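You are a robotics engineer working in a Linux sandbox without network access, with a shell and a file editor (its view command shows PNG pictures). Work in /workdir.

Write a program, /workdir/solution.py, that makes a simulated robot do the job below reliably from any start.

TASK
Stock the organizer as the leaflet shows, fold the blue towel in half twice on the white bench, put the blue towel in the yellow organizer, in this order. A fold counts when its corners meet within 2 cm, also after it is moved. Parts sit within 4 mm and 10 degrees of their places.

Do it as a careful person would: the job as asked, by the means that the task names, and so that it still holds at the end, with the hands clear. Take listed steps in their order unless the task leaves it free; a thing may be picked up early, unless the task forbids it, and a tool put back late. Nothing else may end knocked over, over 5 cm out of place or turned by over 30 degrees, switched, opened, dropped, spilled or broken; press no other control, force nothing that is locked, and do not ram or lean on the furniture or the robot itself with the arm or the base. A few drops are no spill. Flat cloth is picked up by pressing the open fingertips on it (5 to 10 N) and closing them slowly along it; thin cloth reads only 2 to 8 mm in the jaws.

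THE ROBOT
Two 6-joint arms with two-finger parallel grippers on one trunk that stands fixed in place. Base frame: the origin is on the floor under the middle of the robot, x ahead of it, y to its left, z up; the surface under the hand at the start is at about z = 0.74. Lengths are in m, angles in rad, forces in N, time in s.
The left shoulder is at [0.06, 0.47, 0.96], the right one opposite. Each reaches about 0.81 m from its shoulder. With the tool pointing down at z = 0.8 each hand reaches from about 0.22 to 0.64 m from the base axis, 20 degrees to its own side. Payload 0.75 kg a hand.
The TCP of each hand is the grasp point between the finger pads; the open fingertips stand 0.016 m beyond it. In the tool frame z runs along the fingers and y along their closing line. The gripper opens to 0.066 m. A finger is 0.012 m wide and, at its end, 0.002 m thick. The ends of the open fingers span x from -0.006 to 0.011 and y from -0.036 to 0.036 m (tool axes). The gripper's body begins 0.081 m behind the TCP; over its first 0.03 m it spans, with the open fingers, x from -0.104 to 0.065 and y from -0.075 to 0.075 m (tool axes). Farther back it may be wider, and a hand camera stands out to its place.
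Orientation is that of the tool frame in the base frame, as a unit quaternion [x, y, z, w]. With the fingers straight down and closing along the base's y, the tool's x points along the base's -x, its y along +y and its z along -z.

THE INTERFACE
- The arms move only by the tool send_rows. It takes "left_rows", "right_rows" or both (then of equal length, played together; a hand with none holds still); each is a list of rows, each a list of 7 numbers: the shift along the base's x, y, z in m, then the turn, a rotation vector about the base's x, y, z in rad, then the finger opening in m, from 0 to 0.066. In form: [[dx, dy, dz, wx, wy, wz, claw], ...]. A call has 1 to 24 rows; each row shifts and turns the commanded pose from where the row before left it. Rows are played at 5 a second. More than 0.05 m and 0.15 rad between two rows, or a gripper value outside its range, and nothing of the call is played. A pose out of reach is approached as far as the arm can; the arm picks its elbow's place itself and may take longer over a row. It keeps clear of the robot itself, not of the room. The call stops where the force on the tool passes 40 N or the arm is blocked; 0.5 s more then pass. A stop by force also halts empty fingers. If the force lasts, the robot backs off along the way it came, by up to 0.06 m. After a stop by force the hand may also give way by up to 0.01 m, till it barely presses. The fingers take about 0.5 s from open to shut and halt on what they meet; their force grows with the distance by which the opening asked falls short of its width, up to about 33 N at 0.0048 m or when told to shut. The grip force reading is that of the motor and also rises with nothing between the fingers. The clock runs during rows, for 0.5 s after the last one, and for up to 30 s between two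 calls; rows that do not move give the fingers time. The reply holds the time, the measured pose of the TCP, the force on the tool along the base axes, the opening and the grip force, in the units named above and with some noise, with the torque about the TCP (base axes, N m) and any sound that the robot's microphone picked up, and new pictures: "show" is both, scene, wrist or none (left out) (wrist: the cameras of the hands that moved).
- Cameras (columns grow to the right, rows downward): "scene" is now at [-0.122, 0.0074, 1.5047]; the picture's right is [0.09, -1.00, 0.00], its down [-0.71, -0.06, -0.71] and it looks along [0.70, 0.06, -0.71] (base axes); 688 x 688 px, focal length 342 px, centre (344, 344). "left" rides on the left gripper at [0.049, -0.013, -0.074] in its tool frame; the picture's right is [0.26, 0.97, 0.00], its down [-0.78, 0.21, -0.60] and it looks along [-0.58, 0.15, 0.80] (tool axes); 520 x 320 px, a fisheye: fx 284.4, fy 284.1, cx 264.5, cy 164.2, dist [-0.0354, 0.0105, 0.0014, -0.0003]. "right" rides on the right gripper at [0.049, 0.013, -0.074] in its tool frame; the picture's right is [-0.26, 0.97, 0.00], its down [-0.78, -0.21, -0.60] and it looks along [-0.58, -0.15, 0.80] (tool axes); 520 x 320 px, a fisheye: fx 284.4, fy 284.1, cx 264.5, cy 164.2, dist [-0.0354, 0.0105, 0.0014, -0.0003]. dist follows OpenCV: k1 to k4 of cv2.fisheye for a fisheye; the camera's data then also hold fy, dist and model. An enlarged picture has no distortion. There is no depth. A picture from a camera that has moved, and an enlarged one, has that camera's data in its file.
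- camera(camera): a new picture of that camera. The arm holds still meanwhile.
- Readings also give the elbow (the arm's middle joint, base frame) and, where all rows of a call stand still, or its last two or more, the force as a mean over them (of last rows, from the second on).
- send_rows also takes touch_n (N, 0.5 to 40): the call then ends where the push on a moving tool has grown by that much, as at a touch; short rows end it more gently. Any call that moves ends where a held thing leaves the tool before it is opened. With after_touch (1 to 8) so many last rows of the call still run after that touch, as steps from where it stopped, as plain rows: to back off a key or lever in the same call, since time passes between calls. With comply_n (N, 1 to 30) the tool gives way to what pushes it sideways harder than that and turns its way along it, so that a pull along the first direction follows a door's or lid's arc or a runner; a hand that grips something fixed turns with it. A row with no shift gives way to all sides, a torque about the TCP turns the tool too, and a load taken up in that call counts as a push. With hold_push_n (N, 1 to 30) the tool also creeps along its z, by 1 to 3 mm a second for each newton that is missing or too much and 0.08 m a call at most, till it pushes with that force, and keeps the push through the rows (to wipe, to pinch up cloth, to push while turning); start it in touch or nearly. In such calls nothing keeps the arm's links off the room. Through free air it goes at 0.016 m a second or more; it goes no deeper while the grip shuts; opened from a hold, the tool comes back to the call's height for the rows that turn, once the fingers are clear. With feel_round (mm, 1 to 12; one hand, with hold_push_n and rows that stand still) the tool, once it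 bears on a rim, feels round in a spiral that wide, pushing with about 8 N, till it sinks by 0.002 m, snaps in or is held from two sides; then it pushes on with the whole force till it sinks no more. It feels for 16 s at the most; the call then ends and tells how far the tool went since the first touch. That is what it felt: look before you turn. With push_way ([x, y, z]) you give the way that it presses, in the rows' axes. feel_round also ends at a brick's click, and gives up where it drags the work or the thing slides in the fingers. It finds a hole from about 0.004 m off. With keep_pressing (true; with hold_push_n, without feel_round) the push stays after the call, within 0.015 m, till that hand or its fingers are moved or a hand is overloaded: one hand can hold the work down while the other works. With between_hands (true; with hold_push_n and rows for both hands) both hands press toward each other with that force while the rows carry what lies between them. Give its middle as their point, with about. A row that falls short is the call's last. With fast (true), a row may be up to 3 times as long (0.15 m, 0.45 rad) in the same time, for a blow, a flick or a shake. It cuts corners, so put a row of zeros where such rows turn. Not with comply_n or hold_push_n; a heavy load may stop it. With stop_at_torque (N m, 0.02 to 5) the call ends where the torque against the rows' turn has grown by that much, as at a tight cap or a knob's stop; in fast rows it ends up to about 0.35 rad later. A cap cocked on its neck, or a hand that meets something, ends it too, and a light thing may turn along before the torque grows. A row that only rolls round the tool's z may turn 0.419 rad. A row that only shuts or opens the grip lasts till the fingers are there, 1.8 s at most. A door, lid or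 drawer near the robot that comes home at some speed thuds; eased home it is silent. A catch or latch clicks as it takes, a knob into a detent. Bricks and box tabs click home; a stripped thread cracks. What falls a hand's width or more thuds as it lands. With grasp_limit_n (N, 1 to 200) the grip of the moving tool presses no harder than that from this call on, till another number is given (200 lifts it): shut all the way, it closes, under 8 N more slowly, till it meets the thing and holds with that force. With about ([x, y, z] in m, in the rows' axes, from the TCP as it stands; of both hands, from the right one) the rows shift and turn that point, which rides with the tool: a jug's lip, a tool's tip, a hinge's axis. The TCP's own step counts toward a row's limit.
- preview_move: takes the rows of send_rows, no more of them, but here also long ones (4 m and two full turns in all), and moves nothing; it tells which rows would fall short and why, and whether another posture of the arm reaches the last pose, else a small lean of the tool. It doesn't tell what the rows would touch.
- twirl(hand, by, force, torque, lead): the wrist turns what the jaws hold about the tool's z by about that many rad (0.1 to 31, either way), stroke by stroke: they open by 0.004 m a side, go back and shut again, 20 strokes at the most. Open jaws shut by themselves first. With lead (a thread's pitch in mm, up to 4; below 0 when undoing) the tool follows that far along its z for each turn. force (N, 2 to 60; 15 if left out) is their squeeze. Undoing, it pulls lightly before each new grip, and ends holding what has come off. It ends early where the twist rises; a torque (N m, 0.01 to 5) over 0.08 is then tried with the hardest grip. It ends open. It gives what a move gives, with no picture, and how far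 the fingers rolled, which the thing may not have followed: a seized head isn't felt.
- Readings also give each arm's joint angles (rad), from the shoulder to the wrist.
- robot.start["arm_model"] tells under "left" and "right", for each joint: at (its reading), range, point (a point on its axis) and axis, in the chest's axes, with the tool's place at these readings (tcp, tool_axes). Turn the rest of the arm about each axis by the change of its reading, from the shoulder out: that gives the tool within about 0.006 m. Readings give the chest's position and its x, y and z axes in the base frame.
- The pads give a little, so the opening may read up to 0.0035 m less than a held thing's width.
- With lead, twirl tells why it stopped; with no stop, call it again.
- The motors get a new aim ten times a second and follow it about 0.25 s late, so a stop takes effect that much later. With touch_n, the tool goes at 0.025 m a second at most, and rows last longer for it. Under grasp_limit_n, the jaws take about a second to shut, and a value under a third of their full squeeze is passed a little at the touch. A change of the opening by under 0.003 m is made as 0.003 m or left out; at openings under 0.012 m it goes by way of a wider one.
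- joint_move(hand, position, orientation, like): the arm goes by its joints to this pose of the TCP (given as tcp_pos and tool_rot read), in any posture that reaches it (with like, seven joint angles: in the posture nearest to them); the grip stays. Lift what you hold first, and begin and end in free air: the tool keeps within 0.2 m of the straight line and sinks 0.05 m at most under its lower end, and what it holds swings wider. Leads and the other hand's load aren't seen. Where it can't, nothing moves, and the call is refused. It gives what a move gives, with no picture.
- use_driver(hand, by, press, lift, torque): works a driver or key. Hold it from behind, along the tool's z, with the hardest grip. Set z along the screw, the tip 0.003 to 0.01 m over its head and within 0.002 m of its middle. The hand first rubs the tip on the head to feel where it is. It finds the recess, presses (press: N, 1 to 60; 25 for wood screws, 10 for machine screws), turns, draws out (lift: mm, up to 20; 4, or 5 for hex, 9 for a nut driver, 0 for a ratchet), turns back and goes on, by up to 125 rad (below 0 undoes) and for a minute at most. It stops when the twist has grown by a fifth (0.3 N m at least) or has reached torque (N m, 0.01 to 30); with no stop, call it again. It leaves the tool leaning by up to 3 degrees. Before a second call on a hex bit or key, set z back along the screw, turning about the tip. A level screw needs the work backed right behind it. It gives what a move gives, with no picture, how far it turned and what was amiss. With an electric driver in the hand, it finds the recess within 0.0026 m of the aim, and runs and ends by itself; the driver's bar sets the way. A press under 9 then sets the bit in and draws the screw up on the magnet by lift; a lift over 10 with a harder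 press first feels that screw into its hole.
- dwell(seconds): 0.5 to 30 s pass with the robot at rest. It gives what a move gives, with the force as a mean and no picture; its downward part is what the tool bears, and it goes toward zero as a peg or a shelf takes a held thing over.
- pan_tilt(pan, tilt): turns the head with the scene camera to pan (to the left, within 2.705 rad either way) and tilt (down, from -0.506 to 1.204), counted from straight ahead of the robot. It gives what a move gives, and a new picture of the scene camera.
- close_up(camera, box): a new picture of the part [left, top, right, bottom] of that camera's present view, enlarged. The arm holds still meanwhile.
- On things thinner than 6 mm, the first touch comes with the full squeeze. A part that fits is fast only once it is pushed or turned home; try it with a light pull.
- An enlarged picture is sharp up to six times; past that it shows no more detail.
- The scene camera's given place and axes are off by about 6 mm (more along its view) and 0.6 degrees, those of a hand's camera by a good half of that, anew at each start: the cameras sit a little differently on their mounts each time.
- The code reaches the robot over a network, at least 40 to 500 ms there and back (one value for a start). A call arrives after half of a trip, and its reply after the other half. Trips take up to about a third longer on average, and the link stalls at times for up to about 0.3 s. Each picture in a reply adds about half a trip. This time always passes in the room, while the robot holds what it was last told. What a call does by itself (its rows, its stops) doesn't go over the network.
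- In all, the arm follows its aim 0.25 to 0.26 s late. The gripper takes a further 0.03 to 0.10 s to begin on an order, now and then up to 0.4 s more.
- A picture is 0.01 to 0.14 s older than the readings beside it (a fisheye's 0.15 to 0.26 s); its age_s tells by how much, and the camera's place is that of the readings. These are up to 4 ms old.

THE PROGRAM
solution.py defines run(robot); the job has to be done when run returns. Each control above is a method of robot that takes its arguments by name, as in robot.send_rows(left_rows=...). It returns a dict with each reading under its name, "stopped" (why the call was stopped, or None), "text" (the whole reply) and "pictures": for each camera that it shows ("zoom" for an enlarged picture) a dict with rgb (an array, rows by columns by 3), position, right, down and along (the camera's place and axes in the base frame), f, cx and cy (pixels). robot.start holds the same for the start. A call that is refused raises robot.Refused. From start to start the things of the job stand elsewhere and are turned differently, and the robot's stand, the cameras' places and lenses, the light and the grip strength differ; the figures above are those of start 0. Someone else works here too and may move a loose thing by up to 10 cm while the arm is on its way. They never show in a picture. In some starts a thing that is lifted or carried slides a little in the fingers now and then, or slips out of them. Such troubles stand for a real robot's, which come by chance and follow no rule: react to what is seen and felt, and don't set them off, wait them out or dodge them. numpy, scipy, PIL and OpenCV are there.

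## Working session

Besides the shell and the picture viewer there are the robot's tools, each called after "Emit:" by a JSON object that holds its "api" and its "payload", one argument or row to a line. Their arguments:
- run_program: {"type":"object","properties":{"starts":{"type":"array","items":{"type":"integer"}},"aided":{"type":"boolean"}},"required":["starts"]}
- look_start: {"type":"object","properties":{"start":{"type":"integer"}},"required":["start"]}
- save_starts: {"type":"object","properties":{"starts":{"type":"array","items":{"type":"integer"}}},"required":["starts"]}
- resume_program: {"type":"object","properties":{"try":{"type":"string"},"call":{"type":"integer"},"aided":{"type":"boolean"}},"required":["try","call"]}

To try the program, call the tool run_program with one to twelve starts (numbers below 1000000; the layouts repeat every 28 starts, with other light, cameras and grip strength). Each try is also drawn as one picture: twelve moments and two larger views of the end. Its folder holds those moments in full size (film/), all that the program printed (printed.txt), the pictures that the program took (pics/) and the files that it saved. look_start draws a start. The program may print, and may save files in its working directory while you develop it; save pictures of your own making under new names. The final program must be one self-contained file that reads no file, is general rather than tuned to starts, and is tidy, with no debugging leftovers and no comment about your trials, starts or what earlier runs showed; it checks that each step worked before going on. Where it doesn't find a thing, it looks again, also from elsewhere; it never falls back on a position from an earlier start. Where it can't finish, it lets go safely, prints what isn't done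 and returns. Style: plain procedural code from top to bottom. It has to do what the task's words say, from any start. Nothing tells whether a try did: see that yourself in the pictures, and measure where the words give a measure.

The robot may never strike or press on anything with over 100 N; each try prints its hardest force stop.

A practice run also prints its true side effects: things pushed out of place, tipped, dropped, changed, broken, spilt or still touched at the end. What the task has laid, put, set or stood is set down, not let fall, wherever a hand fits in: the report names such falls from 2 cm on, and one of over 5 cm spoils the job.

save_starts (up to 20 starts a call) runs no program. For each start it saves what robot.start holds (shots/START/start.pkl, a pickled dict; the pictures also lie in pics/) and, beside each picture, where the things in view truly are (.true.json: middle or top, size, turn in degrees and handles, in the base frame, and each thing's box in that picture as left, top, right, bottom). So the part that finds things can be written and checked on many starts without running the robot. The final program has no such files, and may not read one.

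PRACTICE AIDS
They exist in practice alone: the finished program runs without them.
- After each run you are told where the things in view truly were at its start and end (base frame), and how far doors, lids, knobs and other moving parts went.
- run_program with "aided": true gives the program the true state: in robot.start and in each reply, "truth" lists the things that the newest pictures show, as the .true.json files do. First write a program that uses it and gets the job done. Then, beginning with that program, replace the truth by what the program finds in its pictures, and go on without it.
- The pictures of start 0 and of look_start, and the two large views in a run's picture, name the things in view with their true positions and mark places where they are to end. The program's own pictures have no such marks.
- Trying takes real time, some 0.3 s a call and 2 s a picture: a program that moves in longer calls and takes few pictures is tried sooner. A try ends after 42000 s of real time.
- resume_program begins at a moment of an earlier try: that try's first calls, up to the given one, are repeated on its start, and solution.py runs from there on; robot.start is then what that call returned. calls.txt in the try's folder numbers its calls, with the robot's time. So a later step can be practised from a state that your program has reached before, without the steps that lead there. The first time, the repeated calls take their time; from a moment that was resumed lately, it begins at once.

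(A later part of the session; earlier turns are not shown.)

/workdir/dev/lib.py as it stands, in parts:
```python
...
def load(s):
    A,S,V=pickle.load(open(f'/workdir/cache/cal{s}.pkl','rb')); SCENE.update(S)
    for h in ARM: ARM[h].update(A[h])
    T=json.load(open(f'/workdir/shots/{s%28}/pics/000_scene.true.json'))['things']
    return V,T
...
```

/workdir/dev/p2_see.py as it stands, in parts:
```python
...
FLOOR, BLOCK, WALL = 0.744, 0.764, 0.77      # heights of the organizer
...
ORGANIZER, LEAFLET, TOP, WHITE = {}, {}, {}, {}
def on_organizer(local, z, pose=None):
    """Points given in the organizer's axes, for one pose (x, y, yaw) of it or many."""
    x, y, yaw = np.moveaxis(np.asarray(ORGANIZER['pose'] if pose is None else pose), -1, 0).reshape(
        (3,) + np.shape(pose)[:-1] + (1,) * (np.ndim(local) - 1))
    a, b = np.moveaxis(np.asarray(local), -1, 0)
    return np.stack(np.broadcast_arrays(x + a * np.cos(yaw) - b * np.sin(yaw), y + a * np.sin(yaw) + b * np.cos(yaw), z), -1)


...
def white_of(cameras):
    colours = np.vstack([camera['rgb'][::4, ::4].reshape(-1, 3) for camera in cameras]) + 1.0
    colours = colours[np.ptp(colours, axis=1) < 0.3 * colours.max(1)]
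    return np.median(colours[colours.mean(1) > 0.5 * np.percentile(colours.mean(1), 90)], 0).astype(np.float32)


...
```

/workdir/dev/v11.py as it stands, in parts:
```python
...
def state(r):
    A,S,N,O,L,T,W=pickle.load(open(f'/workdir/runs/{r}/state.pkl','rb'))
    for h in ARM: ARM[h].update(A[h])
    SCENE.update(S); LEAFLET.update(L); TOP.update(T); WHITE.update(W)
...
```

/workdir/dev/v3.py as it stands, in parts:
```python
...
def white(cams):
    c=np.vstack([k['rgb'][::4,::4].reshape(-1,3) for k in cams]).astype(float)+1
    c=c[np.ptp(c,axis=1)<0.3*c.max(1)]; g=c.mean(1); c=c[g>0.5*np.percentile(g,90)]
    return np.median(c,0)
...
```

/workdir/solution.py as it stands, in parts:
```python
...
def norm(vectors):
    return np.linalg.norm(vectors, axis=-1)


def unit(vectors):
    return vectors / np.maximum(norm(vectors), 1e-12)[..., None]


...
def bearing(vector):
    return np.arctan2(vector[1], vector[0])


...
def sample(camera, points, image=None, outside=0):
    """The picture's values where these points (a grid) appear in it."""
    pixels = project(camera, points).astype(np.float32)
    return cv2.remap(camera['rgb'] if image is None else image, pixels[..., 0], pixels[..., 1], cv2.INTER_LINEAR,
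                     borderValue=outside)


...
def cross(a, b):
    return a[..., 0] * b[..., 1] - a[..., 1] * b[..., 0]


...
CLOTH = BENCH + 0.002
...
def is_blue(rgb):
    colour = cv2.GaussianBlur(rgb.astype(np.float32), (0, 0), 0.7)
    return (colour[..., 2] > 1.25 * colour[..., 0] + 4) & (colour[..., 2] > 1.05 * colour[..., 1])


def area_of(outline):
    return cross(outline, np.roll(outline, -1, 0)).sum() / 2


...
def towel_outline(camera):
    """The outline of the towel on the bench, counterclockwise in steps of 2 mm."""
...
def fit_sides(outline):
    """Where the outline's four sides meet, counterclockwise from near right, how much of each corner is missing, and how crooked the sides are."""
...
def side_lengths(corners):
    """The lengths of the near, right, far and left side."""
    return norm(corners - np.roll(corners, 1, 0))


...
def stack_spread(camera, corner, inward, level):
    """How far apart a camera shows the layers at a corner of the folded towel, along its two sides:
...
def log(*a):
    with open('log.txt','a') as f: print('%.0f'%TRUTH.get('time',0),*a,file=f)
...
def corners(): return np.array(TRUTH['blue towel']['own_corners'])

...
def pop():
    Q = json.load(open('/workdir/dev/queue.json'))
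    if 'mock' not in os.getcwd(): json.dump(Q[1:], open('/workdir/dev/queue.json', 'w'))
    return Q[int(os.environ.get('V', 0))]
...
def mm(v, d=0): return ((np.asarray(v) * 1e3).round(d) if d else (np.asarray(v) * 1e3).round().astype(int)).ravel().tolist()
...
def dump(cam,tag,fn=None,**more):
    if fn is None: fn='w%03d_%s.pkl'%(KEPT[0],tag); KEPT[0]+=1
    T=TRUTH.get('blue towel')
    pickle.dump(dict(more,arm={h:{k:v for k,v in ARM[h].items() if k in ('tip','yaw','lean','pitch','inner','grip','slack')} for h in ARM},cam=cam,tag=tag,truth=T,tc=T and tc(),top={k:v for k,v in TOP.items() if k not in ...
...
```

View /workdir/view/a.png

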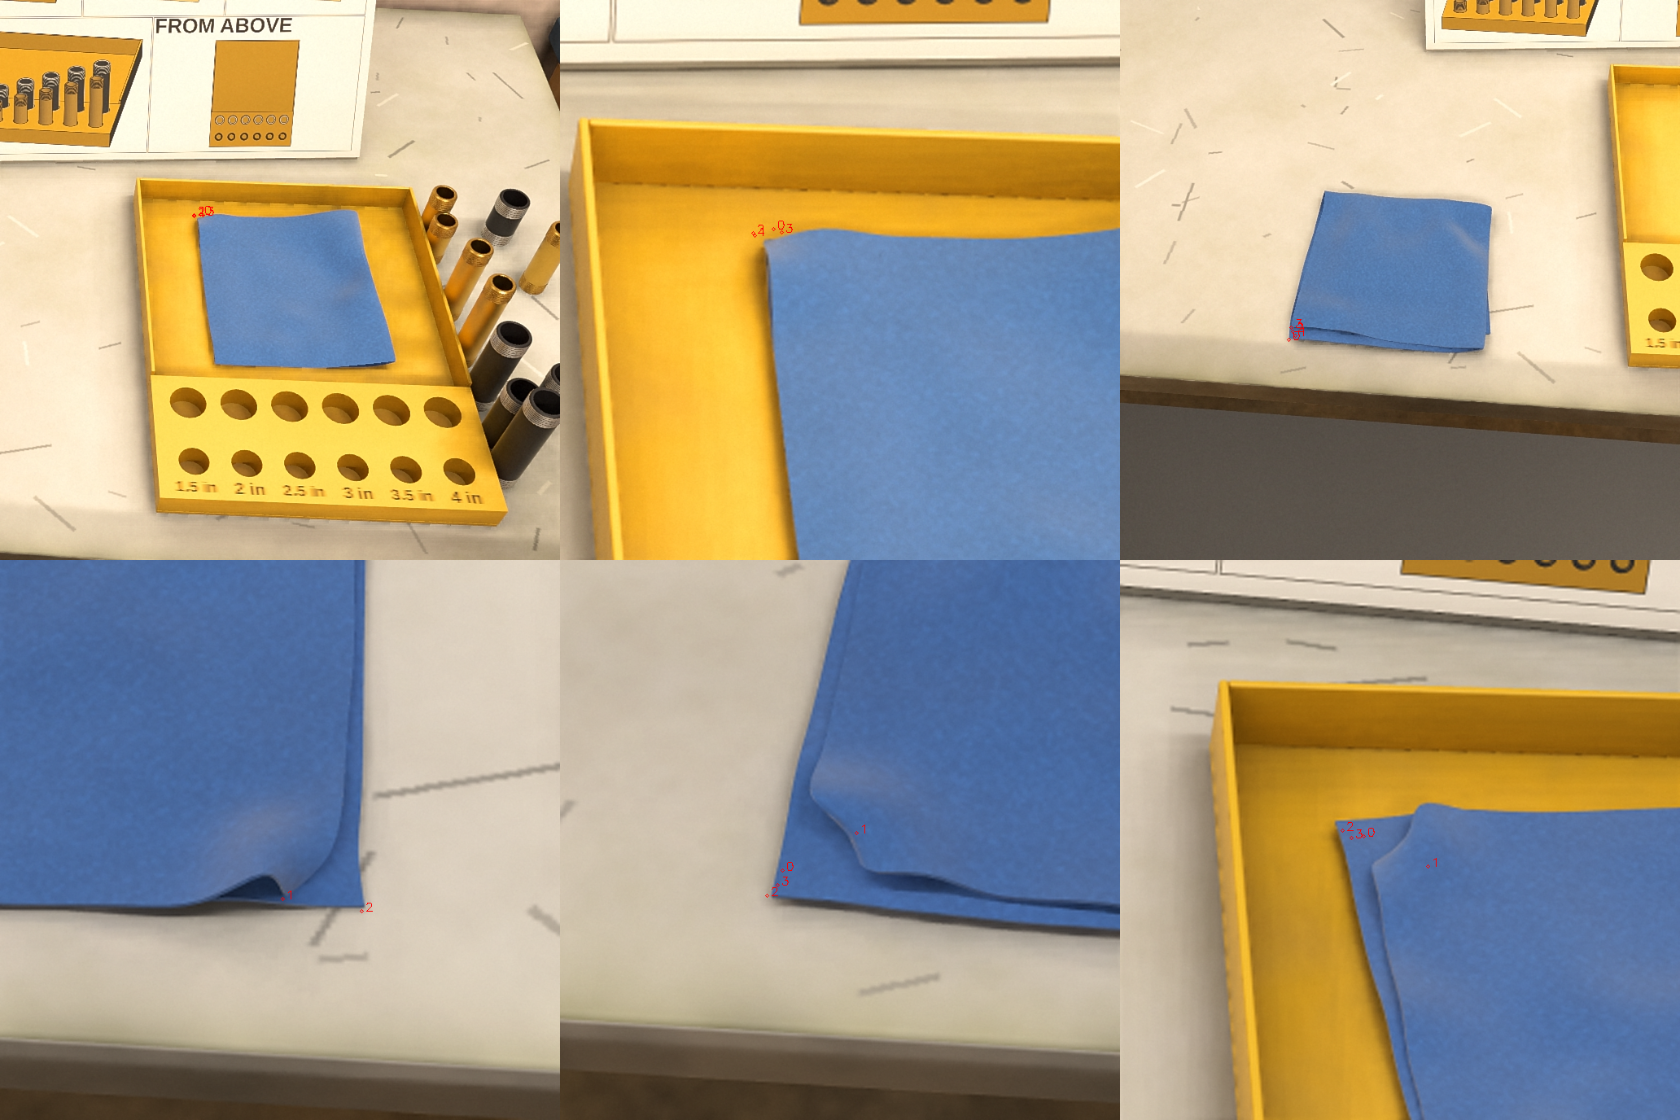

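```bash
cd /workdir; grep -n "def white_of" -A8 dev/p2_see.py; grep -n "is_blue" dev/p*.py | cut -c1-140; cat > dev/sk.py <<'E'
import sys,glob,pickle,re,os
os.chdir('/tmp'); exec(open('/workdir/solution.py').read())
def cases(runs):
  for r in runs:
    for d in sorted(glob.glob(f'/workdir/runs/{r}_start*')):
        L=[l.split() for l in open(d+'/log.txt')]; S=sorted(glob.glob(d+'/w*_stack.pkl')); n=0
        try: W=pickle.load(open(d+'/state.pkl','rb'))[-1]
        except Exception as e: W=None
        for i,w in enumerate(L):
            if len(w)<2 or w[1]!='stack': continue
            fn=S[n]; n+=1; k=int(w[2])
            nx=next((x for x in L[i+1:] if len(x)>1 and x[1] in('TOP','IN')),None)
            if nx is None: continue
            top=nx if nx[1]=='TOP' else next(x for x in L[i::-1] if len(x)>1 and x[1]=='TOP')
            D=pickle.load(open(d+'/top%02d.pkl'%int(top[2]),'rb')); TOP.update(D['top']); K=pickle.load(open(fn,'rb'))
            if W is None:
                D0=pickle.load(open(d+'/top00.pkl','rb')); W={'scene':white_of([D0['cam']])}
            WHITE.update(W); corners=fit_sides(towel_outline(D['cam']))[0]
            inward=bearing(unit(corners[[(k+1)%4,k-1]]-corners[k]).sum(0)); t=K['tc']
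            t=t[np.argsort(norm(t[:,:2]-corners[k]))[:2 if top[3]=='F1' else 4]]
            yield dict(name=f"{r}s{d.split('start')[-1]}@{w[0]}",kind=top[3],k=k,cam=K['cam'],corner=corners[k],inward=inward,level=FLOOR+0.002 if top[3]=='T' else CLOTH,white=dict(W),true=norm(t[:,None]-t).max(),sides=side_lengths(corners))
if __name__=='__main__':
    out=[]
    for c in cases(sys.argv[1:]):
        steps=np.stack(np.meshgrid(*[np.arange(-0.03,0.07,0.0005)]*2,indexing='ij'),-1)
        c['old']=stack_spread(c['cam'],c['corner'],c['inward'],c['level'])
        c['patch']=sample(c.pop('cam'),on_organizer(steps,c['level'],np.r_[c['corner'],c['inward']-np.pi/4])); out.append(c)
    pickle.dump(out,open('/workdir/cache/stacks.pkl','wb')); print(len(out), sorted({round(float(c['white']['scene'][2]/c['white']['scene'][0]),2) for c in out}))
E
python3 dev/sk.py 118 119 120 121 122 123 124 125
```

```text
67:def white_of(cameras):
68-    colours = np.vstack([camera['rgb'][::4, ::4].reshape(-1, 3) for camera in cameras]) + 1.0
69-    colours = colours[np.ptp(colours, axis=1) < 0.3 * colours.max(1)]
70-    return np.median(colours[colours.mean(1) > 0.5 * np.percentile(colours.mean(1), 90)], 0).astype(np.float32)
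71-
72-
73-def read_view(camera, source, hidden=None):
74-    """Adds the picture's colours relative to the bench's, and how pale, yellow, dark and grey each pixel is."""
75-    colour = cv2.GaussianBlur(camera['rgb'].astype(np.float32), (0, 0), 0.8) / WHITE[source]
dev/p3_stock.py:266:    TOP['towel'] = is_blue(sample(views[0], MAP + 0.02 * UP)) & (bench_margin(MAP) > 0.03)
dev/p5_towel.py:12:def is_blue(rgb):
dev/p5_towel.py:29:    blue = is_blue(sample(camera, grid)) & (grid[..., :2] @ TOP['inward'][1] > TOP['edges'][1])
dev/p5_towel.py:125:    blue = cv2.morphologyEx(is_blue(sample(camera, grid)).astype(np.uint8), cv2.MORPH_OPEN, np.ones((3, 3)))
dev/p5_towel.py:137:    blue = is_blue(sample(camera, on_organizer(steps, level, np.r_[point, front])))
dev/p5_towel.py:147:    blue = cv2.morphologyEx(is_blue(patch).astype(np.uint8), cv2.MORPH_CLOSE, np.ones((5, 5)))Traceback (most recent call last):
  File "/workdir/dev/sk.py", line 24, in <module>
    for c in cases(sys.argv[1:]):
             ~~~~~^^^^^^^^^^^^^^
  File "/workdir/dev/sk.py", line 6, in cases
    L=[l.split() for l in open(d+'/log.txt')]; S=sorted(glob.glob(d+'/w*_stack.pkl')); n=0
                          ~~~~^^^^^^^^^^^^^^
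FileNotFoundError: [Errno 2] No such file or directory: '/workdir/runs/120_start10/log.txt'
```

```bash
cd /workdir; sed -i "s|        L=\[l.split() for l in open(d+'/log.txt')\]; S=|        if not os.path.exists(d+'/log.txt'): continue\n        L=[l.split() for l in open(d+'/log.txt')]; S=|" dev/sk.py; python3 dev/sk.py 118 119 120 121 122 123 124 125; cat > /tmp/v.py <<'E'
import pickle,cv2,numpy as np,sys
C=[c for c in pickle.load(open('/workdir/cache/stacks.pkl','rb')) if c['kind'] in sys.argv[1:]]; C.sort(key=lambda c:c['true']); ims=[]
for c in C:
    im=np.clip(c['patch'][20:170,20:170,::-1]*200./c['white']['scene'].mean(),0,255).astype(np.uint8); im=cv2.resize(im,(170,170)).copy()
    cv2.putText(im,'%s %s'%(c['kind'],c['name'][1:]),(1,11),0,0.4,(0,0,200),1); cv2.putText(im,'%.0f / %.0f'%(1e3*c['true'],1e3*np.linalg.norm(c['old'])),(1,28),0,0.5,(0,90,0),2); ims.append(im)
n=10; ims+=[ims[0]*0]*(-len(ims)%n)
cv2.imwrite('/workdir/view/a.png',np.vstack([np.hstack(ims[i:i+n]) for i in range(0,len(ims),n)]))
E
python3 /tmp/v.py F2 T
```

```text
369 [0.76, 0.77, 0.79, 0.8, 0.81, 0.82, 0.83, 0.84, 0.85, 0.86, 0.87, 0.88, 0.92, 0.94, 0.96, 0.97]
```

View /workdir/view/a.png

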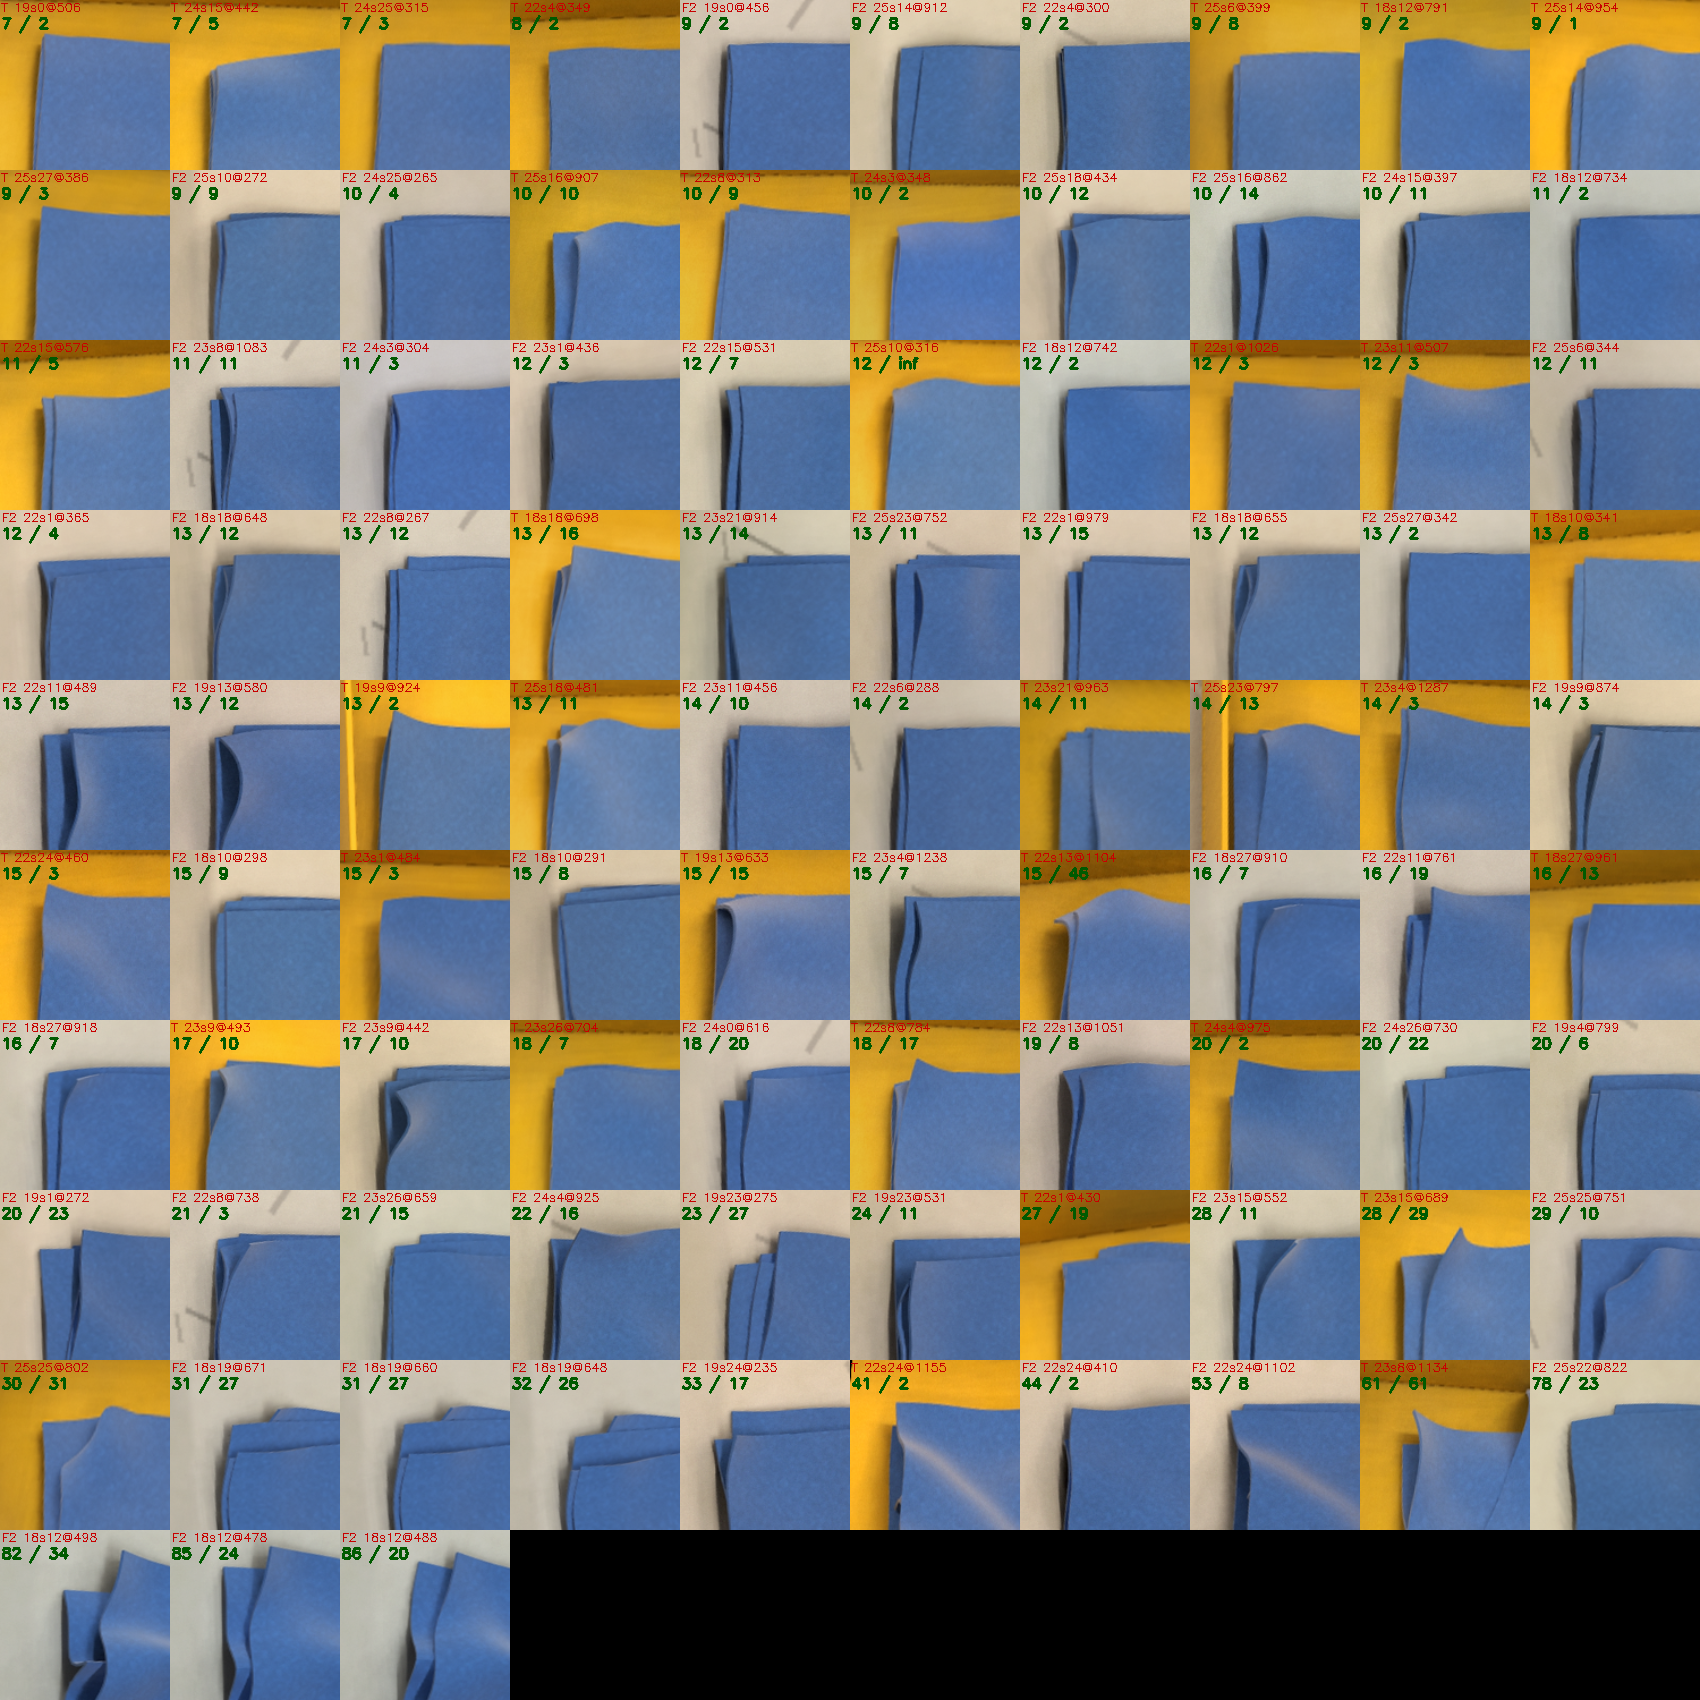

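```bash
cd /workdir; cat > /tmp/e.py <<'E'
import pickle,os
os.chdir('/tmp'); exec(open('/workdir/solution.py').read())
def ss(patch,white,pw=0.8):
    blue = cv2.morphologyEx(is_blue(patch * (white.mean() / white) ** pw).astype(np.uint8), cv2.MORPH_CLOSE, np.ones((5, 5)))
    if blue.mean() < 0.1: return np.full(2, np.inf),0
    rim = max(cv2.findContours(blue, cv2.RETR_EXTERNAL, cv2.CHAIN_APPROX_NONE)[0], key=cv2.contourArea)[:, 0, ::-1].astype(float)
    rim = sum(np.roll(rim if area_of(rim) > 0 else rim[::-1], shift, 0) for shift in (-1, 0, 1)) / 3
    ahead, behind = unit(np.roll(rim, -7, 0) - rim), unit(np.roll(rim, 7, 0) - rim)
    found = rim[(cross(ahead, behind) > 0) & ((ahead * behind).sum(1) > -0.77) & (rim.max(1) < 190)]
    if not len(found): return np.full(2, np.inf),0
    grey, inmost = cv2.GaussianBlur(patch.sum(2).astype(np.float32), (0, 0), 0.8), found.max(0)
    for axis, shape in enumerate(((1, 9), (9, 1))):
        dark = cv2.blur(cv2.morphologyEx(grey, cv2.MORPH_BLACKHAT, np.ones(shape)) / grey.clip(1), shape)
        dark = np.moveaxis((dark > 0.08) & (blue > 0), axis, 0)[min(int(found[:, axis].max()) + 16, 190):][:50]
        inmost[1 - axis] = max(inmost[1 - axis], np.median((dark * np.arange(len(blue))).max(1)))
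    r, c = found.min(0).astype(int); lg = np.log(grey.clip(1))[r:, c:]
    rise = np.hypot(*np.gradient(lg)); out=[]
    for th in (0.02, 0.03, 0.045):
        out.append(np.median([np.hypot(*(np.flatnonzero(np.r_[1, np.diagonal(rise, o)[:60] > th])[-1] + np.array([0, abs(o)]))) for o in range(-4, 5)]) * 0.5)
    return 0.0005 * (inmost - found.min(0)), np.round(out).astype(int)
C=pickle.load(open('/workdir/cache/stacks.pkl','rb'))
for kind in ('F2','T','F1'):
    print(kind); o=[]
    for c in sorted([c for c in C if c['kind']==kind],key=lambda c:c['true']):
        n,d=ss(c['patch'],c['white']['scene'])
        if kind!='F1' or c['true']>0.013 or max(norm(n),norm(c['old']))>0.013 or np.max(d)>14: o.append('%.0f:%.0f>%.0f%s'%(1e3*c['true'],1e3*norm(c['old']),1e3*norm(n),str(d).replace('  ',' ').replace('[ ','[')))
    print('  '.join(o))
print([(round(1e3*c['true']),mm(c['sides'])) for c in C if c['kind']=='F2'])
E
python3 /tmp/e.py
```

```text
F2
9:2>3[27 3 3]  9:8>8[16 15 15]  9:2>2[13 3 3]  9:9>10[8 7 6]  10:4>4[7 6 6]  10:12>12[10 10 10]  10:14>14[36 22 22]  10:11>11[8 8 8]  11:2>2[3 3 3]  11:11>11[18 18 18]  11:3>3[3 2 2]  12:3>2[5 5 5]  12:7>8[41 12 12]  12:2>2[3 2 2]  12:11>11[14 12 12]  12:4>4[16 11 11]  13:12>12[13 12 12]  13:12>12[13 9 9]  13:14>13[8 8 8]  13:11>12[18 16 16]  13:15>15[12 11 11]  13:12>11[14 13 13]  13:2>3[3 3 3]  13:15>14[24 23 23]  13:12>12[8 7 7]  14:10>10[27 9 8]  14:2>2[4 3 3]  14:3>3[10 9 9]  15:9>4[8 8 7]  15:8>9[9 9 9]  15:7>7[11 11 11]  16:7>7[16 16 15]  16:19>19[17 17 17]  16:7>7[16 15 15]  17:10>11[17 14 14]  18:20>21[20 19 19]  19:8>8[25 15 15]  20:22>21[14 13 13]  20:6>5[11 10 10]  20:23>23[28 28 27]  21:3>2[16 15 15]  21:15>15[26 13 8]  22:16>16[20 14 14]  23:27>27[27 27 27]  24:11>10[16 16 15]  28:11>12[23 23 23]  29:10>10[27 27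 27]  31:27>26[28 28 28]  31:27>13[21 20 20]  32:26>25[31 31 31]  33:17>17[42 16 16]  44:2>16[6 6 6]  53:8>8[32 5 5]  78:23>24[11 11 11]  82:34>34[31 31 30]  85:24>25[26 26 26]  86:20>20[22 22 22]
T
7:2>3[2 2 2]  7:5>1[11 4 4]  7:3>3[2 2 2]  8:2>2[1 1 1]  9:8>7[5 5 2]  9:2>2[1 1 1]  9:1>8[36 6 5]  9:3>3[2 1 1]  10:10>10[18 17 17]  10:9>10[5 2 1]  10:2>2[1 1 1]  11:5>5[10 9 9]  12:inf>3[2 2 2]  12:3>2[2 1 1]  12:3>3[2 1 1]  13:16>15[11 11 10]  13:8>7[7 7 6]  13:2>3[2 2 1]  13:11>11[9 9 9]  14:11>15[21 21 21]  14:13>14[23 22 22]  14:3>2[6 6 6]  15:3>3[1 1 1]  15:3>2[2 1 1]  15:15>6[13 12 12]  15:46>3[9 9 9]  16:13>13[10 2 1]  17:10>11[12 9 9]  18:7>7[2 1 1]  18:17>17[11 11 11]  20:2>2[33 2 1]  27:19>19[8 8 1]  28:29>30[25 24 24]  30:31>31[29 25 25]  41:2>3[39 2 1]  61:61>63[17 10 1]
F1
2:3>3[30 4 4]  2:2>2[36 2 2]  2:2>2[30 2 2]  2:4>3[33 3 2]  2:2>3[23 3 3]  2:3>3[18 3 3]  3:inf>inf0  3:2>2[29 5 5]  3:2>2[23 2 2]  4:3>4[23 5 3]  4:4>3[16 3 3]  4:2>3[22 8 8]  4:inf>6[10 9 7]  4:4>4[16 7 7]  4:2>3[31 4 3]  5:4>4[37 7 6]  5:3>3[38 2 2]  5:7>7[17 5 4]  5:2>2[15 3 2]  5:4>4[23 8 3]  6:2>3[29 3 3]  6:2>2[25 3 3]  6:8>5[16 7 2]  6:3>3[27 3 3]  6:8>9[16 5 4]  7:9>9[27 6 4]  7:2>3[29 3 2]  7:3>3[34 4 3]  7:10>9[20 10 5]  7:9>9[30 6 6]  7:2>2[33 3 3]  8:1>0[28 2 2]  8:9>9[20 7 6]  8:3>3[35 3 3]  8:10>10[24 7 7]  8:4>4[23 8 8]  8:2>3[30 3 3]  9:10>10[20 12 11]  9:3>2[21 3 3]  9:3>3[27 3 3]  9:2>3[36 3 2]  9:10>11[26 11 11]  9:11>11[33 10 10]  9:7>7[22 13 13]  9:6>6[24 9 9]  9:2>2[28 9 9]  9:13>12[28 11 10]  9:3>2[17 3 3]  9:7>7[37 13 12]  9:13>14[11 10 10]  10:3>2[33 6 6]  10:inf>inf0  10:13>12[26 11 8]  10:3>3[25 5 5]  10:13>13[14 13 13]  11:14>13[12 12 11]  11:8>9[16 16 3]  11:14>14[17 16 16]  11:3>2[15 2 2]  11:14>14[27 13 12]  12:13>14[16 14 13]  12:13>13[24 13 12]  12:15>15[11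 11 10]  12:15>15[15 14 14]  12:14>14[25 12 11]  12:2>3[40 9 8]  13:16>16[41 13 13]  13:2>2[3 2 2]  13:15>15[27 15 10]  13:13>13[25 8 7]  13:3>2[23 6 6]  13:10>11[11 10 10]  14:2>3[12 11 11]  14:6>6[28 13 13]  14:5>5[28 13 13]  14:3>3[4 3 2]  14:3>2[3 3 2]  14:18>18[13 13 12]  14:17>17[17 16 16]  14:3>2[3 3 2]  14:3>3[36 13 13]  15:2>3[37 15 9]  15:13>13[14 13 13]  15:3>2[17 10 10]  15:8>7[7 6 6]  15:3>3[11 11 11]  15:17>17[30 17 16]  15:3>3[4 3 3]  15:2>2[31 3 2]  15:3>3[21 15 15]  16:19>19[10 9 9]  16:18>18[17 16 12]  16:4>5[29 12 12]  16:5>5[29 12 11]  16:18>18[36 17 16]  16:19>19[18 18 18]  16:1>1[4 3 3]  16:19>19[20 18 18]  16:2>2[17 16 16]  16:3>2[26 11 11]  16:21>20[26 10 10]  17:3>3[19 14 12]  17:9>10[25 24 21]  17:3>2[14 14 13]  18:2>2[21 13 12]  18:2>3[13 13 13]  18:21>22[26 13 13]  19:22>22[28 13 13]  21:8>8[22 18 18]  22:3>3[24 23 23]  22:19>19[21 18 16]  24:3>3[29 23 22]  24:5>5[27 22 22]  24:3>3[32 23 22]  25:27>27[41 30 30]  25:2>1[31 2 2]  31:2>3[16 2 2]  37:3>3[4 3 2]  43:31>31[42 42 41]  45:3>3[4 3 3]  69:33>33[33 3 3]
[(15, [153, 158, 140, 182]), (15, [153, 158, 140, 182]), (85, [152, 175, 162, 158]), (86, [152, 175, 162, 158]), (82, [152, 175, 162, 158]), (11, [172, 159, 164, 155]), (12, [172, 159, 164, 155]), (13, [171, 156, 164, 152]), (13, [171, 156, 164, 152]), (32, [171, 167, 141, 182]), (31, [171, 167, 141, 182]), (31, [171, 167, 141, 182]), (16, [171, 157, 160, 157]), (16, [171, 157, 160, 157]), (9, [167, 158, 166, 153]), (20, [172, 147, 162, 162]), (13, [169, 156, 167, 158]), (23, [156, 170, 146, 177]), (24, [163, 161, 141, 178]), (33, [160, 179, 140, 178]), (20, [158, 162, 140, 182]), (14, [150, 171, 142, 177]), (12, [173, 158, 158, 153]), (13, [171, 153, 164, 159]), (13, [173, 157, 161, 159]), (16, [172, 159, 161, 164]), (19, [173, 158, 162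, 159]), (12, [170, 158, 163, 158]), (44, [175, 155, 162, 153]), (53, [163, 148, 160, 164]), (9, [170, 160, 165, 153]), (14, [171, 156, 160, 160]), (13, [173, 157, 163, 158]), (21, [167, 153, 164, 158]), (12, [167, 156, 168, 150]), (14, [174, 153, 162, 163]), (28, [176, 153, 159, 161]), (13, [172, 160, 165, 157]), (21, [179, 157, 166, 161]), (15, [168, 157, 162, 157]), (11, [172, 151, 163, 158]), (17, [173, 154, 163, 156]), (18, [169, 158, 167, 159]), (10, [168, 155, 169, 155]), (10, [169, 157, 164, 156]), (20, [172, 154, 161, 161]), (11, [176, 157, 157, 158]), (22, [173, 156, 160, 159]), (9, [168, 155, 163, 155]), (9, [168, 157, 159, 154]), (10, [170, 155, 161, 159]), (10, [170, 156, 164, 153]), (78, [171, 162, 158, 162]), (13, [172, 158, 162, 157]), (29, [167, 151, 158, 163]), (13, [169, 158, 164, 156]), (12, [171, 157, 163, 162])]
```

```bash
cd /workdir; for r in 122 123 124 125; do for d in runs/${r}_start*; do grep -E "fit 0.1485|FOLD2" $d/log.txt | paste - - | awk -v d=${d#runs/} '$NF=="False"{print d, $0}' | sed -E 's/fit 0.1485 0.1665//; s/[0-9]-[0-9]\[[-0-9,]*\] ?//g' | cut -c1-150; done; done; echo; for r in 122 123 124 125; do for d in runs/${r}_start*; do grep -E "fit 0.297|TURNED.*(True|False)$" $d/log.txt | paste - - | awk -v d=${d#runs/} '$NF=="False"{print d, $0}' | cut -c1-190; done; done; echo;  for r in 122 123 124 125; do for d in runs/${r}_start*; do grep -E "fit 0.1665|FOLD1" $d/log.txt | paste - - | awk -v d=${d#runs/} '$NF=="False"{print d, $0}' | sed -E 's/fit 0.1665 0.297//'| cut -c1-190; done; done
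```

```text
122_start1 714     ([242, 130, 231, 173], [22, 6, 26, 1], [21], [251, -39])	714 FOLD2 MAX 238  False
122_start11 489     ([173, 157, 161, 159], [4, 2, 2, 5], [1], [331, 1])	489 FOLD2 MAX 13 False
122_start11 761     ([172, 159, 161, 164], [12, 5, 4, 10], [1], [325, -7])	761 FOLD2 MAX 16 False
122_start20 221     ([204, 203, 213, 219], [46, 12, 35, 32], [38], [277, -76])	221 FOLD2 MAX 184 False
122_start20 536     ([315, 293, 185, 153], [103, 7, 38, 13], [37], [191, -102])	536 FOLD2 MAX 233 False
122_start20 968     ([196, 153, 164, 172], [15, 5, 15, 3], [3], [348, -29])	968 FOLD2 MAX 38 False
122_start21 980     ([172, 165, 163, 186], [18, 1, 14, 27], [23], [387, -52])	980 FOLD2 MAX 62 False
122_start26 683     ([165, 167, 157, 168], [8, 11, 2, 7], [2], [264, 35])	683 FOLD2 MAX 37 False
122_start26 1177     ([187, 178, 166, 148], [20, 16, 1, 5], [17], [263, 28])	1177 FOLD2 MAX 34 False
122_start4 1247     ([183, 171, 151, 158], [15, 2, 3, 2], [7], [283, -12])	1247 FOLD2 MAX 26 False
122_start8 1241     ([165, 182, 154, 155], [10, 7, 3, 2], [4], [262, 34])	1241 FOLD2 MAX 40 False
123_start15 952     ([173, 181, 166, 162], [9, 15, 4, 3], [7], [271, 22])	952 FOLD2 MAX 38 False
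123_start20 369     ([190, 158, 164, 163], [23, 5, 5, 8], [2], [348, -27])	369 FOLD2 MAX 24 False
123_start21 675     ([181, 159, 163, 166], [10, 2, 7, 12], [2], [380, -22])	675 FOLD2 MAX 36 False
123_start24 378     ([172, 163, 154, 178], [6, 6, 9, 5], [4], [388, 52])	378 FOLD2 MAX 87 False
123_start24 874     ([180, 159, 151, 160], [12, 5, 3, 12], [2], [399, 4])	874 FOLD2 MAX 36 False
123_start26 411     ([260, 171, 193, 153], [34, 20, 29, 18], [34], [217, -39])	411 FOLD2 MAX 195 False
123_start4 401     ([252, 169, 196, 166], [0, 4, 34, 1], [46], [221, -61])	401 FOLD2 MAX 248 False
123_start4 725     ([215, 132, 218, 152], [19, 15, 11, 2], [16], [263, -28])	725 FOLD2 MAX 156 False
123_start4 995     ([138, 178, 195, 207], [29, 2, 33, 23], [31], [258, -2])	995 FOLD2 MAX 100 False
123_start6 280     ([147, 172, 197, 188], [23, 20, 24, 26], [28], [381, -27])	280 FOLD2 MAX 92 False
124_start0 616     ([169, 158, 167, 159], [8, 4, 2, 13], [1], [277, 15])	616 FOLD2 MAX 18 False
124_start0 1107     ([157, 104, 153, 202], [1, 3, 20, 29], [12], [281, 77])	1107 FOLD2 MAX 95 False
124_start2 347     ([161, 151, 164, 172], [8, 6, 1, 17], [2], [293, 2])	347 FOLD2 MAX 24 False
124_start26 287     ([185, 164, 169, 157], [21, 5, 3, 8], [13], [290, -6])	287 FOLD2 MAX 23 False
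124_start26 730     ([172, 154, 161, 161], [2, 2, 1, 7], [1], [292, 15])	730 FOLD2 MAX 19 False
124_start3 794     ([188, 154, 173, 178], [24, 19, 4, 16], [26], [285, 17])	794 FOLD2 MAX 37 False
124_start4 465     ([177, 163, 169, 184], [11, 7, 2, 21], [12], [282, 17])	465 FOLD2 MAX 44 False
125_start10 872     ([173, 160, 155, 155], [9, 3, 0, 4], [2], [284, 14])	872 FOLD2 MAX 9 False
125_start19 274     ([182, 165, 191, 202], [22, 3, 34, 14], [30], [267, -36])	274 FOLD2 MAX 151 False
125_start20 782     ([191, 173, 159, 174], [24, 13, 10, 18], [18], [337, -15])	782 FOLD2 MAX 45 False
125_start22 822     ([171, 162, 158, 162], [7, 6, 6, 7], [2], [297, 42])	822 FOLD2 MAX 78 False
125_start6 722     ([161, 222, 185, 179], [36, 10, 25, 12], [27], [302, 15])	722 FOLD2 MAX 154 False

124_start2 516    fit 0.297 0.1665 ([147, 289, 173, 295], [5, 5, 7, 2], [8], [245, 15])	516   TURNED 3-0[-15,-17,3] 2-1[1,9,3] False

122_start13 690     ([305, 188, 302, 162], [13, 7, 1, 2], [12], [360, -28])	690 FOLD1 1-2[9,-33,13] 0-3[31,-20,9] False
122_start20 715     ([298, 150, 294, 185], [7, 2, 7, 8], [5], [355, -23])	715 FOLD1 3-0[8,-14,12] 2-1[0,-7,5] False
122_start20 820     ([301, 173, 297, 170], [8, 1, 4, 14], [3], [339, -14])	820 FOLD1 1-2[-8,14,1] 0-3[3,6,5] False
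122_start24 666     ([308, 173, 290, 169], [12, 3, 6, 5], [3], [375, 8])	666 FOLD1 3-0[-9,12,0] 2-1[-1,17,0] False
122_start24 792     ([302, 175, 298, 171], [9, 2, 1, 11], [4], [372, 17])	792 FOLD1 1-2[-16,-13,7] 0-3[-5,-9,5] False
122_start26 899     ([308, 177, 295, 166], [12, 1, 6, 4], [2], [290, 4])	899 FOLD1 3-0[-2,-12,2] 2-1[9,-11,0] False
122_start4 876     ([307, 179, 277, 168], [14, 3, 1, 6], [14], [288, 5])	876 FOLD1 2-3[-41,12,1] False
122_start6 991     ([308, 159, 299, 167], [16, 9, 3, 5], [8], [378, -7])	991 FOLD1 2-1[15,-11,6] 0-3[2,19,2] False
122_start8 1057     ([305, 174, 295, 171], [18, 8, 1, 9], [13], [267, 6])	1057 FOLD1 3-0[0,14,11] 2-1[-38,25,2] False
123_start1 247     ([293, 164, 297, 168], [10, 2, 1, 5], [2], [278, 19])	247 FOLD1 2-1[-3,3,0] 0-3[-18,9,8] False
123_start11 882     ([294, 164, 297, 165], [8, 2, 2, 2], [2], [330, -4])	882 FOLD1 3-0[0,-5,13] 2-1[2,-2,0] False
123_start11 1050     ([311, 160, 279, 171], [29, 8, 5, 5], [29], [334, -28])	1050 FOLD1 3-0[-3,-7,11] 1-2[-12,17,3] False
123_start13 416     ([323, 165, 302, 179], [4, 9, 1, 33], [7], [384, -43])	416 FOLD1 3-0[-28,-32,11] 2-1[4,-27,0] False
123_start13 988     ([294, 162, 294, 167], [4, 3, 3, 5], [4], [384, -32])	988 FOLD1 3-0[-2,-8,0] 2-1[8,-14,2] False
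123_start26 942     ([316, 176, 295, 157], [16, 11, 2, 14], [6], [290, -3])	942 FOLD1 3-0[-15,23,0] 2-1[13,23,4] False
123_start8 193     ([311, 167, 297, 163], [4, 2, 1, 17], [4], [291, 9])	193 FOLD1 3-0[-21,-16,2] 1-2[-4,16,2] False
123_start9 700     ([311, 184, 295, 161], [24, 1, 2, 7], [6], [361, -38])	700 FOLD1 1-2[1,-23,13] 0-3[27,-24,1] False
124_start15 214     ([297, 157, 295, 179], [10, 1, 7, 2], [11], [280, 0])	214 FOLD1 3-0[-7,4,0] 2-1[-3,4,1] False
124_start2 176     ([303, 167, 296, 164], [12, 1, 0, 2], [1], [279, -4])	176 FOLD1 3-0[-22,11,0] 1-2[-3,-10,2] False
124_start24 173     ([300, 174, 291, 173], [12, 4, 1, 8], [2], [397, 3])	173 FOLD1 2-1[17,-7,2] 0-3[-3,6,4] False
124_start26 888     ([309, 174, 299, 169], [12, 3, 7, 2], [2], [294, -2])	888 FOLD1 3-0[2,-10,0] 2-1[12,-11,0] False
124_start3 540     ([305, 175, 300, 159], [7, 1, 3, 4], [2], [296, 3])	540 FOLD1 3-0[-5,10,0] 2-1[5,15,2] False
124_start3 628     ([296, 154, 294, 177], [5, 6, 6, 4], [10], [295, 5])	628 FOLD1 1-2[-6,-6,1] 0-3[0,-6,10] False
125_start10 659     ([316, 177, 298, 168], [22, 10, 5, 2], [2], [281, 1])	659 FOLD1 3-0[-31,17,0] 1-2[-2,-19,1] False
125_start18 1200     ([308, 174, 292, 169], [16, 2, 2, 4], [2], [287, 0])	1200 FOLD1 3-0[-15,13,0] 2-1[-1,13,1] False
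125_start23 335     ([305, 174, 294, 166], [11, 2, 1, 11], [2], [296, 4])	335 FOLD1 2-1[8,-9,5] 0-3[6,8,7] False
125_start23 581     ([307, 172, 293, 172], [4, 5, 0, 17], [12], [284, 15])	581 FOLD1 3-0[-41,-17,0] 2-1[-2,-14,4] False
125_start27 1054     ([296, 143, 285, 170], [3, 9, 7, 9], [8], [300, -11])	1054 FOLD1 3-0[-3,-4,3] 2-1[-3,-9,7] False
125_start6 1138     ([299, 176, 295, 168], [9, 4, 5, 2], [2], [374, 2])	1138 FOLD1 3-0[2,-8,0] 2-1[14,-7,5] False
```

```bash
cd /workdir; ls runs/125_start5/pics | wc -l; head -5 runs/125_start5/calls.txt | cut -c1-200; for d in runs/121_*; do echo $d $(grep STOCKED $d/log.txt) $(tail -1 $d/log.txt | cut -c1-40) $(ls $d/pics | wc -l) $(du -sm $d | cut -f1); done; grep -n "^def note" -A22 dev/p1_core.py
```

```text
252
1 3.8 s send_rows
2 4.9 s pan_tilt
3 5.7 s send_rows
4 6.5 s send_rows
5 6.9 s close_up
runs/121_start118 0 1
runs/121_start149 0 1
runs/121_start189 0 1
runs/121_start220 0 1
runs/121_start231 0 1
runs/121_start263 0 1
runs/121_start300 0 1
runs/121_start309 0 1
runs/121_start340 0 1
runs/121_start379 0 1
runs/121_start409 0 1
runs/121_start446 0 1
247:def note(reply):
248-    for hand, arm in ARM.items():
249-        if hand + '_tcp_pos' in reply:
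250-            arm['read'] = np.array(reply[hand + '_tcp_pos']), Rotation.from_quat(reply[hand + '_tool_rot']).as_matrix()
251-            arm['width'] = reply[hand + '_grip_width']
252-            arm['force'] = np.array(reply[hand + '_wrist_force'])
253-    return reply
254-
255-
256-def send(robot, commands, grips, **options):
257-    """Plays each hand's list of command poses, the first of which is where its command stands."""
258-    rows = {hand: [] for hand in commands}
259-    for k in range(1, len(next(iter(commands.values())))):
260-        steps = {hand: np.r_[poses[k][0] - poses[k - 1][0], turn_between(poses[k - 1][1], poses[k][1])]
261-                 for hand, poses in commands.items()}
262-        parts = int(max(max(norm(s[:3]) / 0.049, norm(s[3:]) / 0.147) for s in steps.values())) + 1
263-        for hand, step in steps.items():
264-            rows[hand] += [[*map(float, step / parts), float(grips[hand][k - 1])]] * parts
265-    count = len(next(iter(rows.values())))
266-    for first in range(0, count, 24):
267-        asked = {hand + '_rows': rows[hand][first:first + 24] for hand in rows}
268-        asked.update({name: value for name, value in options.items() if name != 'show' or first + 24 >= count})
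269-        reply = note(robot.send_rows(**asked))
grep: runs/121_start118/log.txt: No such file or directory
tail: cannot open 'runs/121_start118/log.txt' for reading: No such file or directory
ls: cannot access 'runs/121_start118/pics': No such file or directory
grep: runs/121_start149/log.txt: No such file or directory
tail: cannot open 'runs/121_start149/log.txt' for reading: No such file or directory
ls: cannot access 'runs/121_start149/pics': No such file or directory
grep: runs/121_start189/log.txt: No such file or directory
tail: cannot open 'runs/121_start189/log.txt' for reading: No such file or directory
ls: cannot access 'runs/121_start189/pics': No such file or directory
grep: runs/121_start220/log.txt: No such file or directory
tail: cannot open 'runs/121_start220/log.txt' for reading: No such file or directory
ls: cannot access 'runs/121_start220/pics': No such file or directory
grep: runs/121_start231/log.txt: No such file or directory
tail: cannot open 'runs/121_start231/log.txt' for reading: No such file or directory
ls: cannot access 'runs/121_start231/pics': No such file or directory
grep: runs/121_start263/log.txt: No such file or directory
tail: cannot open 'runs/121_start263/log.txt' for reading: No such file or directory
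ls: cannot access 'runs/121_start263/pics': No such file or directory
grep: runs/121_start300/log.txt: No such file or directory
tail: cannot open 'runs/121_start300/log.txt' for reading: No such file or directory
ls: cannot access 'runs/121_start300/pics': No such file or directory
grep: runs/121_start309/log.txt: No such file or directory
tail: cannot open 'runs/121_start309/log.txt' for reading: No such file or directory
ls: cannot access 'runs/121_start309/pics': No such file or directory
grep: runs/121_start340/log.txt: No such file or directory
tail: cannot open 'runs/121_start340/log.txt' for reading: No such file or directory
ls: cannot access 'runs/121_start340/pics': No such file or directory
grep: runs/121_start379/log.txt: No such file or directory
tail: cannot open 'runs/121_start379/log.txt' for reading: No such file or directory
ls: cannot access 'runs/121_start379/pics': No such file or directory
grep: runs/121_start409/log.txt: No such file or directory
tail: cannot open 'runs/121_start409/log.txt' for reading: No such file or directory
ls: cannot access 'runs/121_start409/pics': No such file or directory
grep: runs/121_start446/log.txt: No such file or directory
tail: cannot open 'runs/121_start446/log.txt' for reading: No such file or directory
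ls: cannot access 'runs/121_start446/pics': No such file or directory
```

```bash
cd /workdir; ls -la runs/121_start118 runs/120_start10; tail -3 runs/121_start*/calls.txt 2>/dev/null | grep -v "^$" | tail -48; grep -n "look_away" -A6 dev/x_*.py | head -12
```

```text
runs/120_start10:
total 20
drwxr-xr-x   2 agent agent  4096 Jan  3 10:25 .
drwxr-xr-x 398 agent agent 16384 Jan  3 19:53 ..

runs/121_start118:
total 20
drwxr-xr-x   2 agent agent  4096 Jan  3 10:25 .
drwxr-xr-x 398 agent agent 16384 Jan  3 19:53 ..

dev/x_resume.py:31:def look_away(robot): robot.pan_tilt(pan=0.0, tilt=-0.5)
dev/x_resume.py-32-def corner_dumps(robot, tag):
dev/x_resume.py-33-    if 'blue towel' not in TRUTH: return
dev/x_resume.py-34-    T = tc(); done = []
dev/x_resume.py-35-    for p in T[np.argsort(T[:, 2])]:
dev/x_resume.py-36-        if any(norm(p - q) < 0.1 for q in done): continue
dev/x_resume.py-37-        done.append(p); dump(scene_zoom(robot, at(p[:2] + 0.02 * unit(TOWEL['middle'] - p[:2]), CLOTH), 0.065), tag)
```

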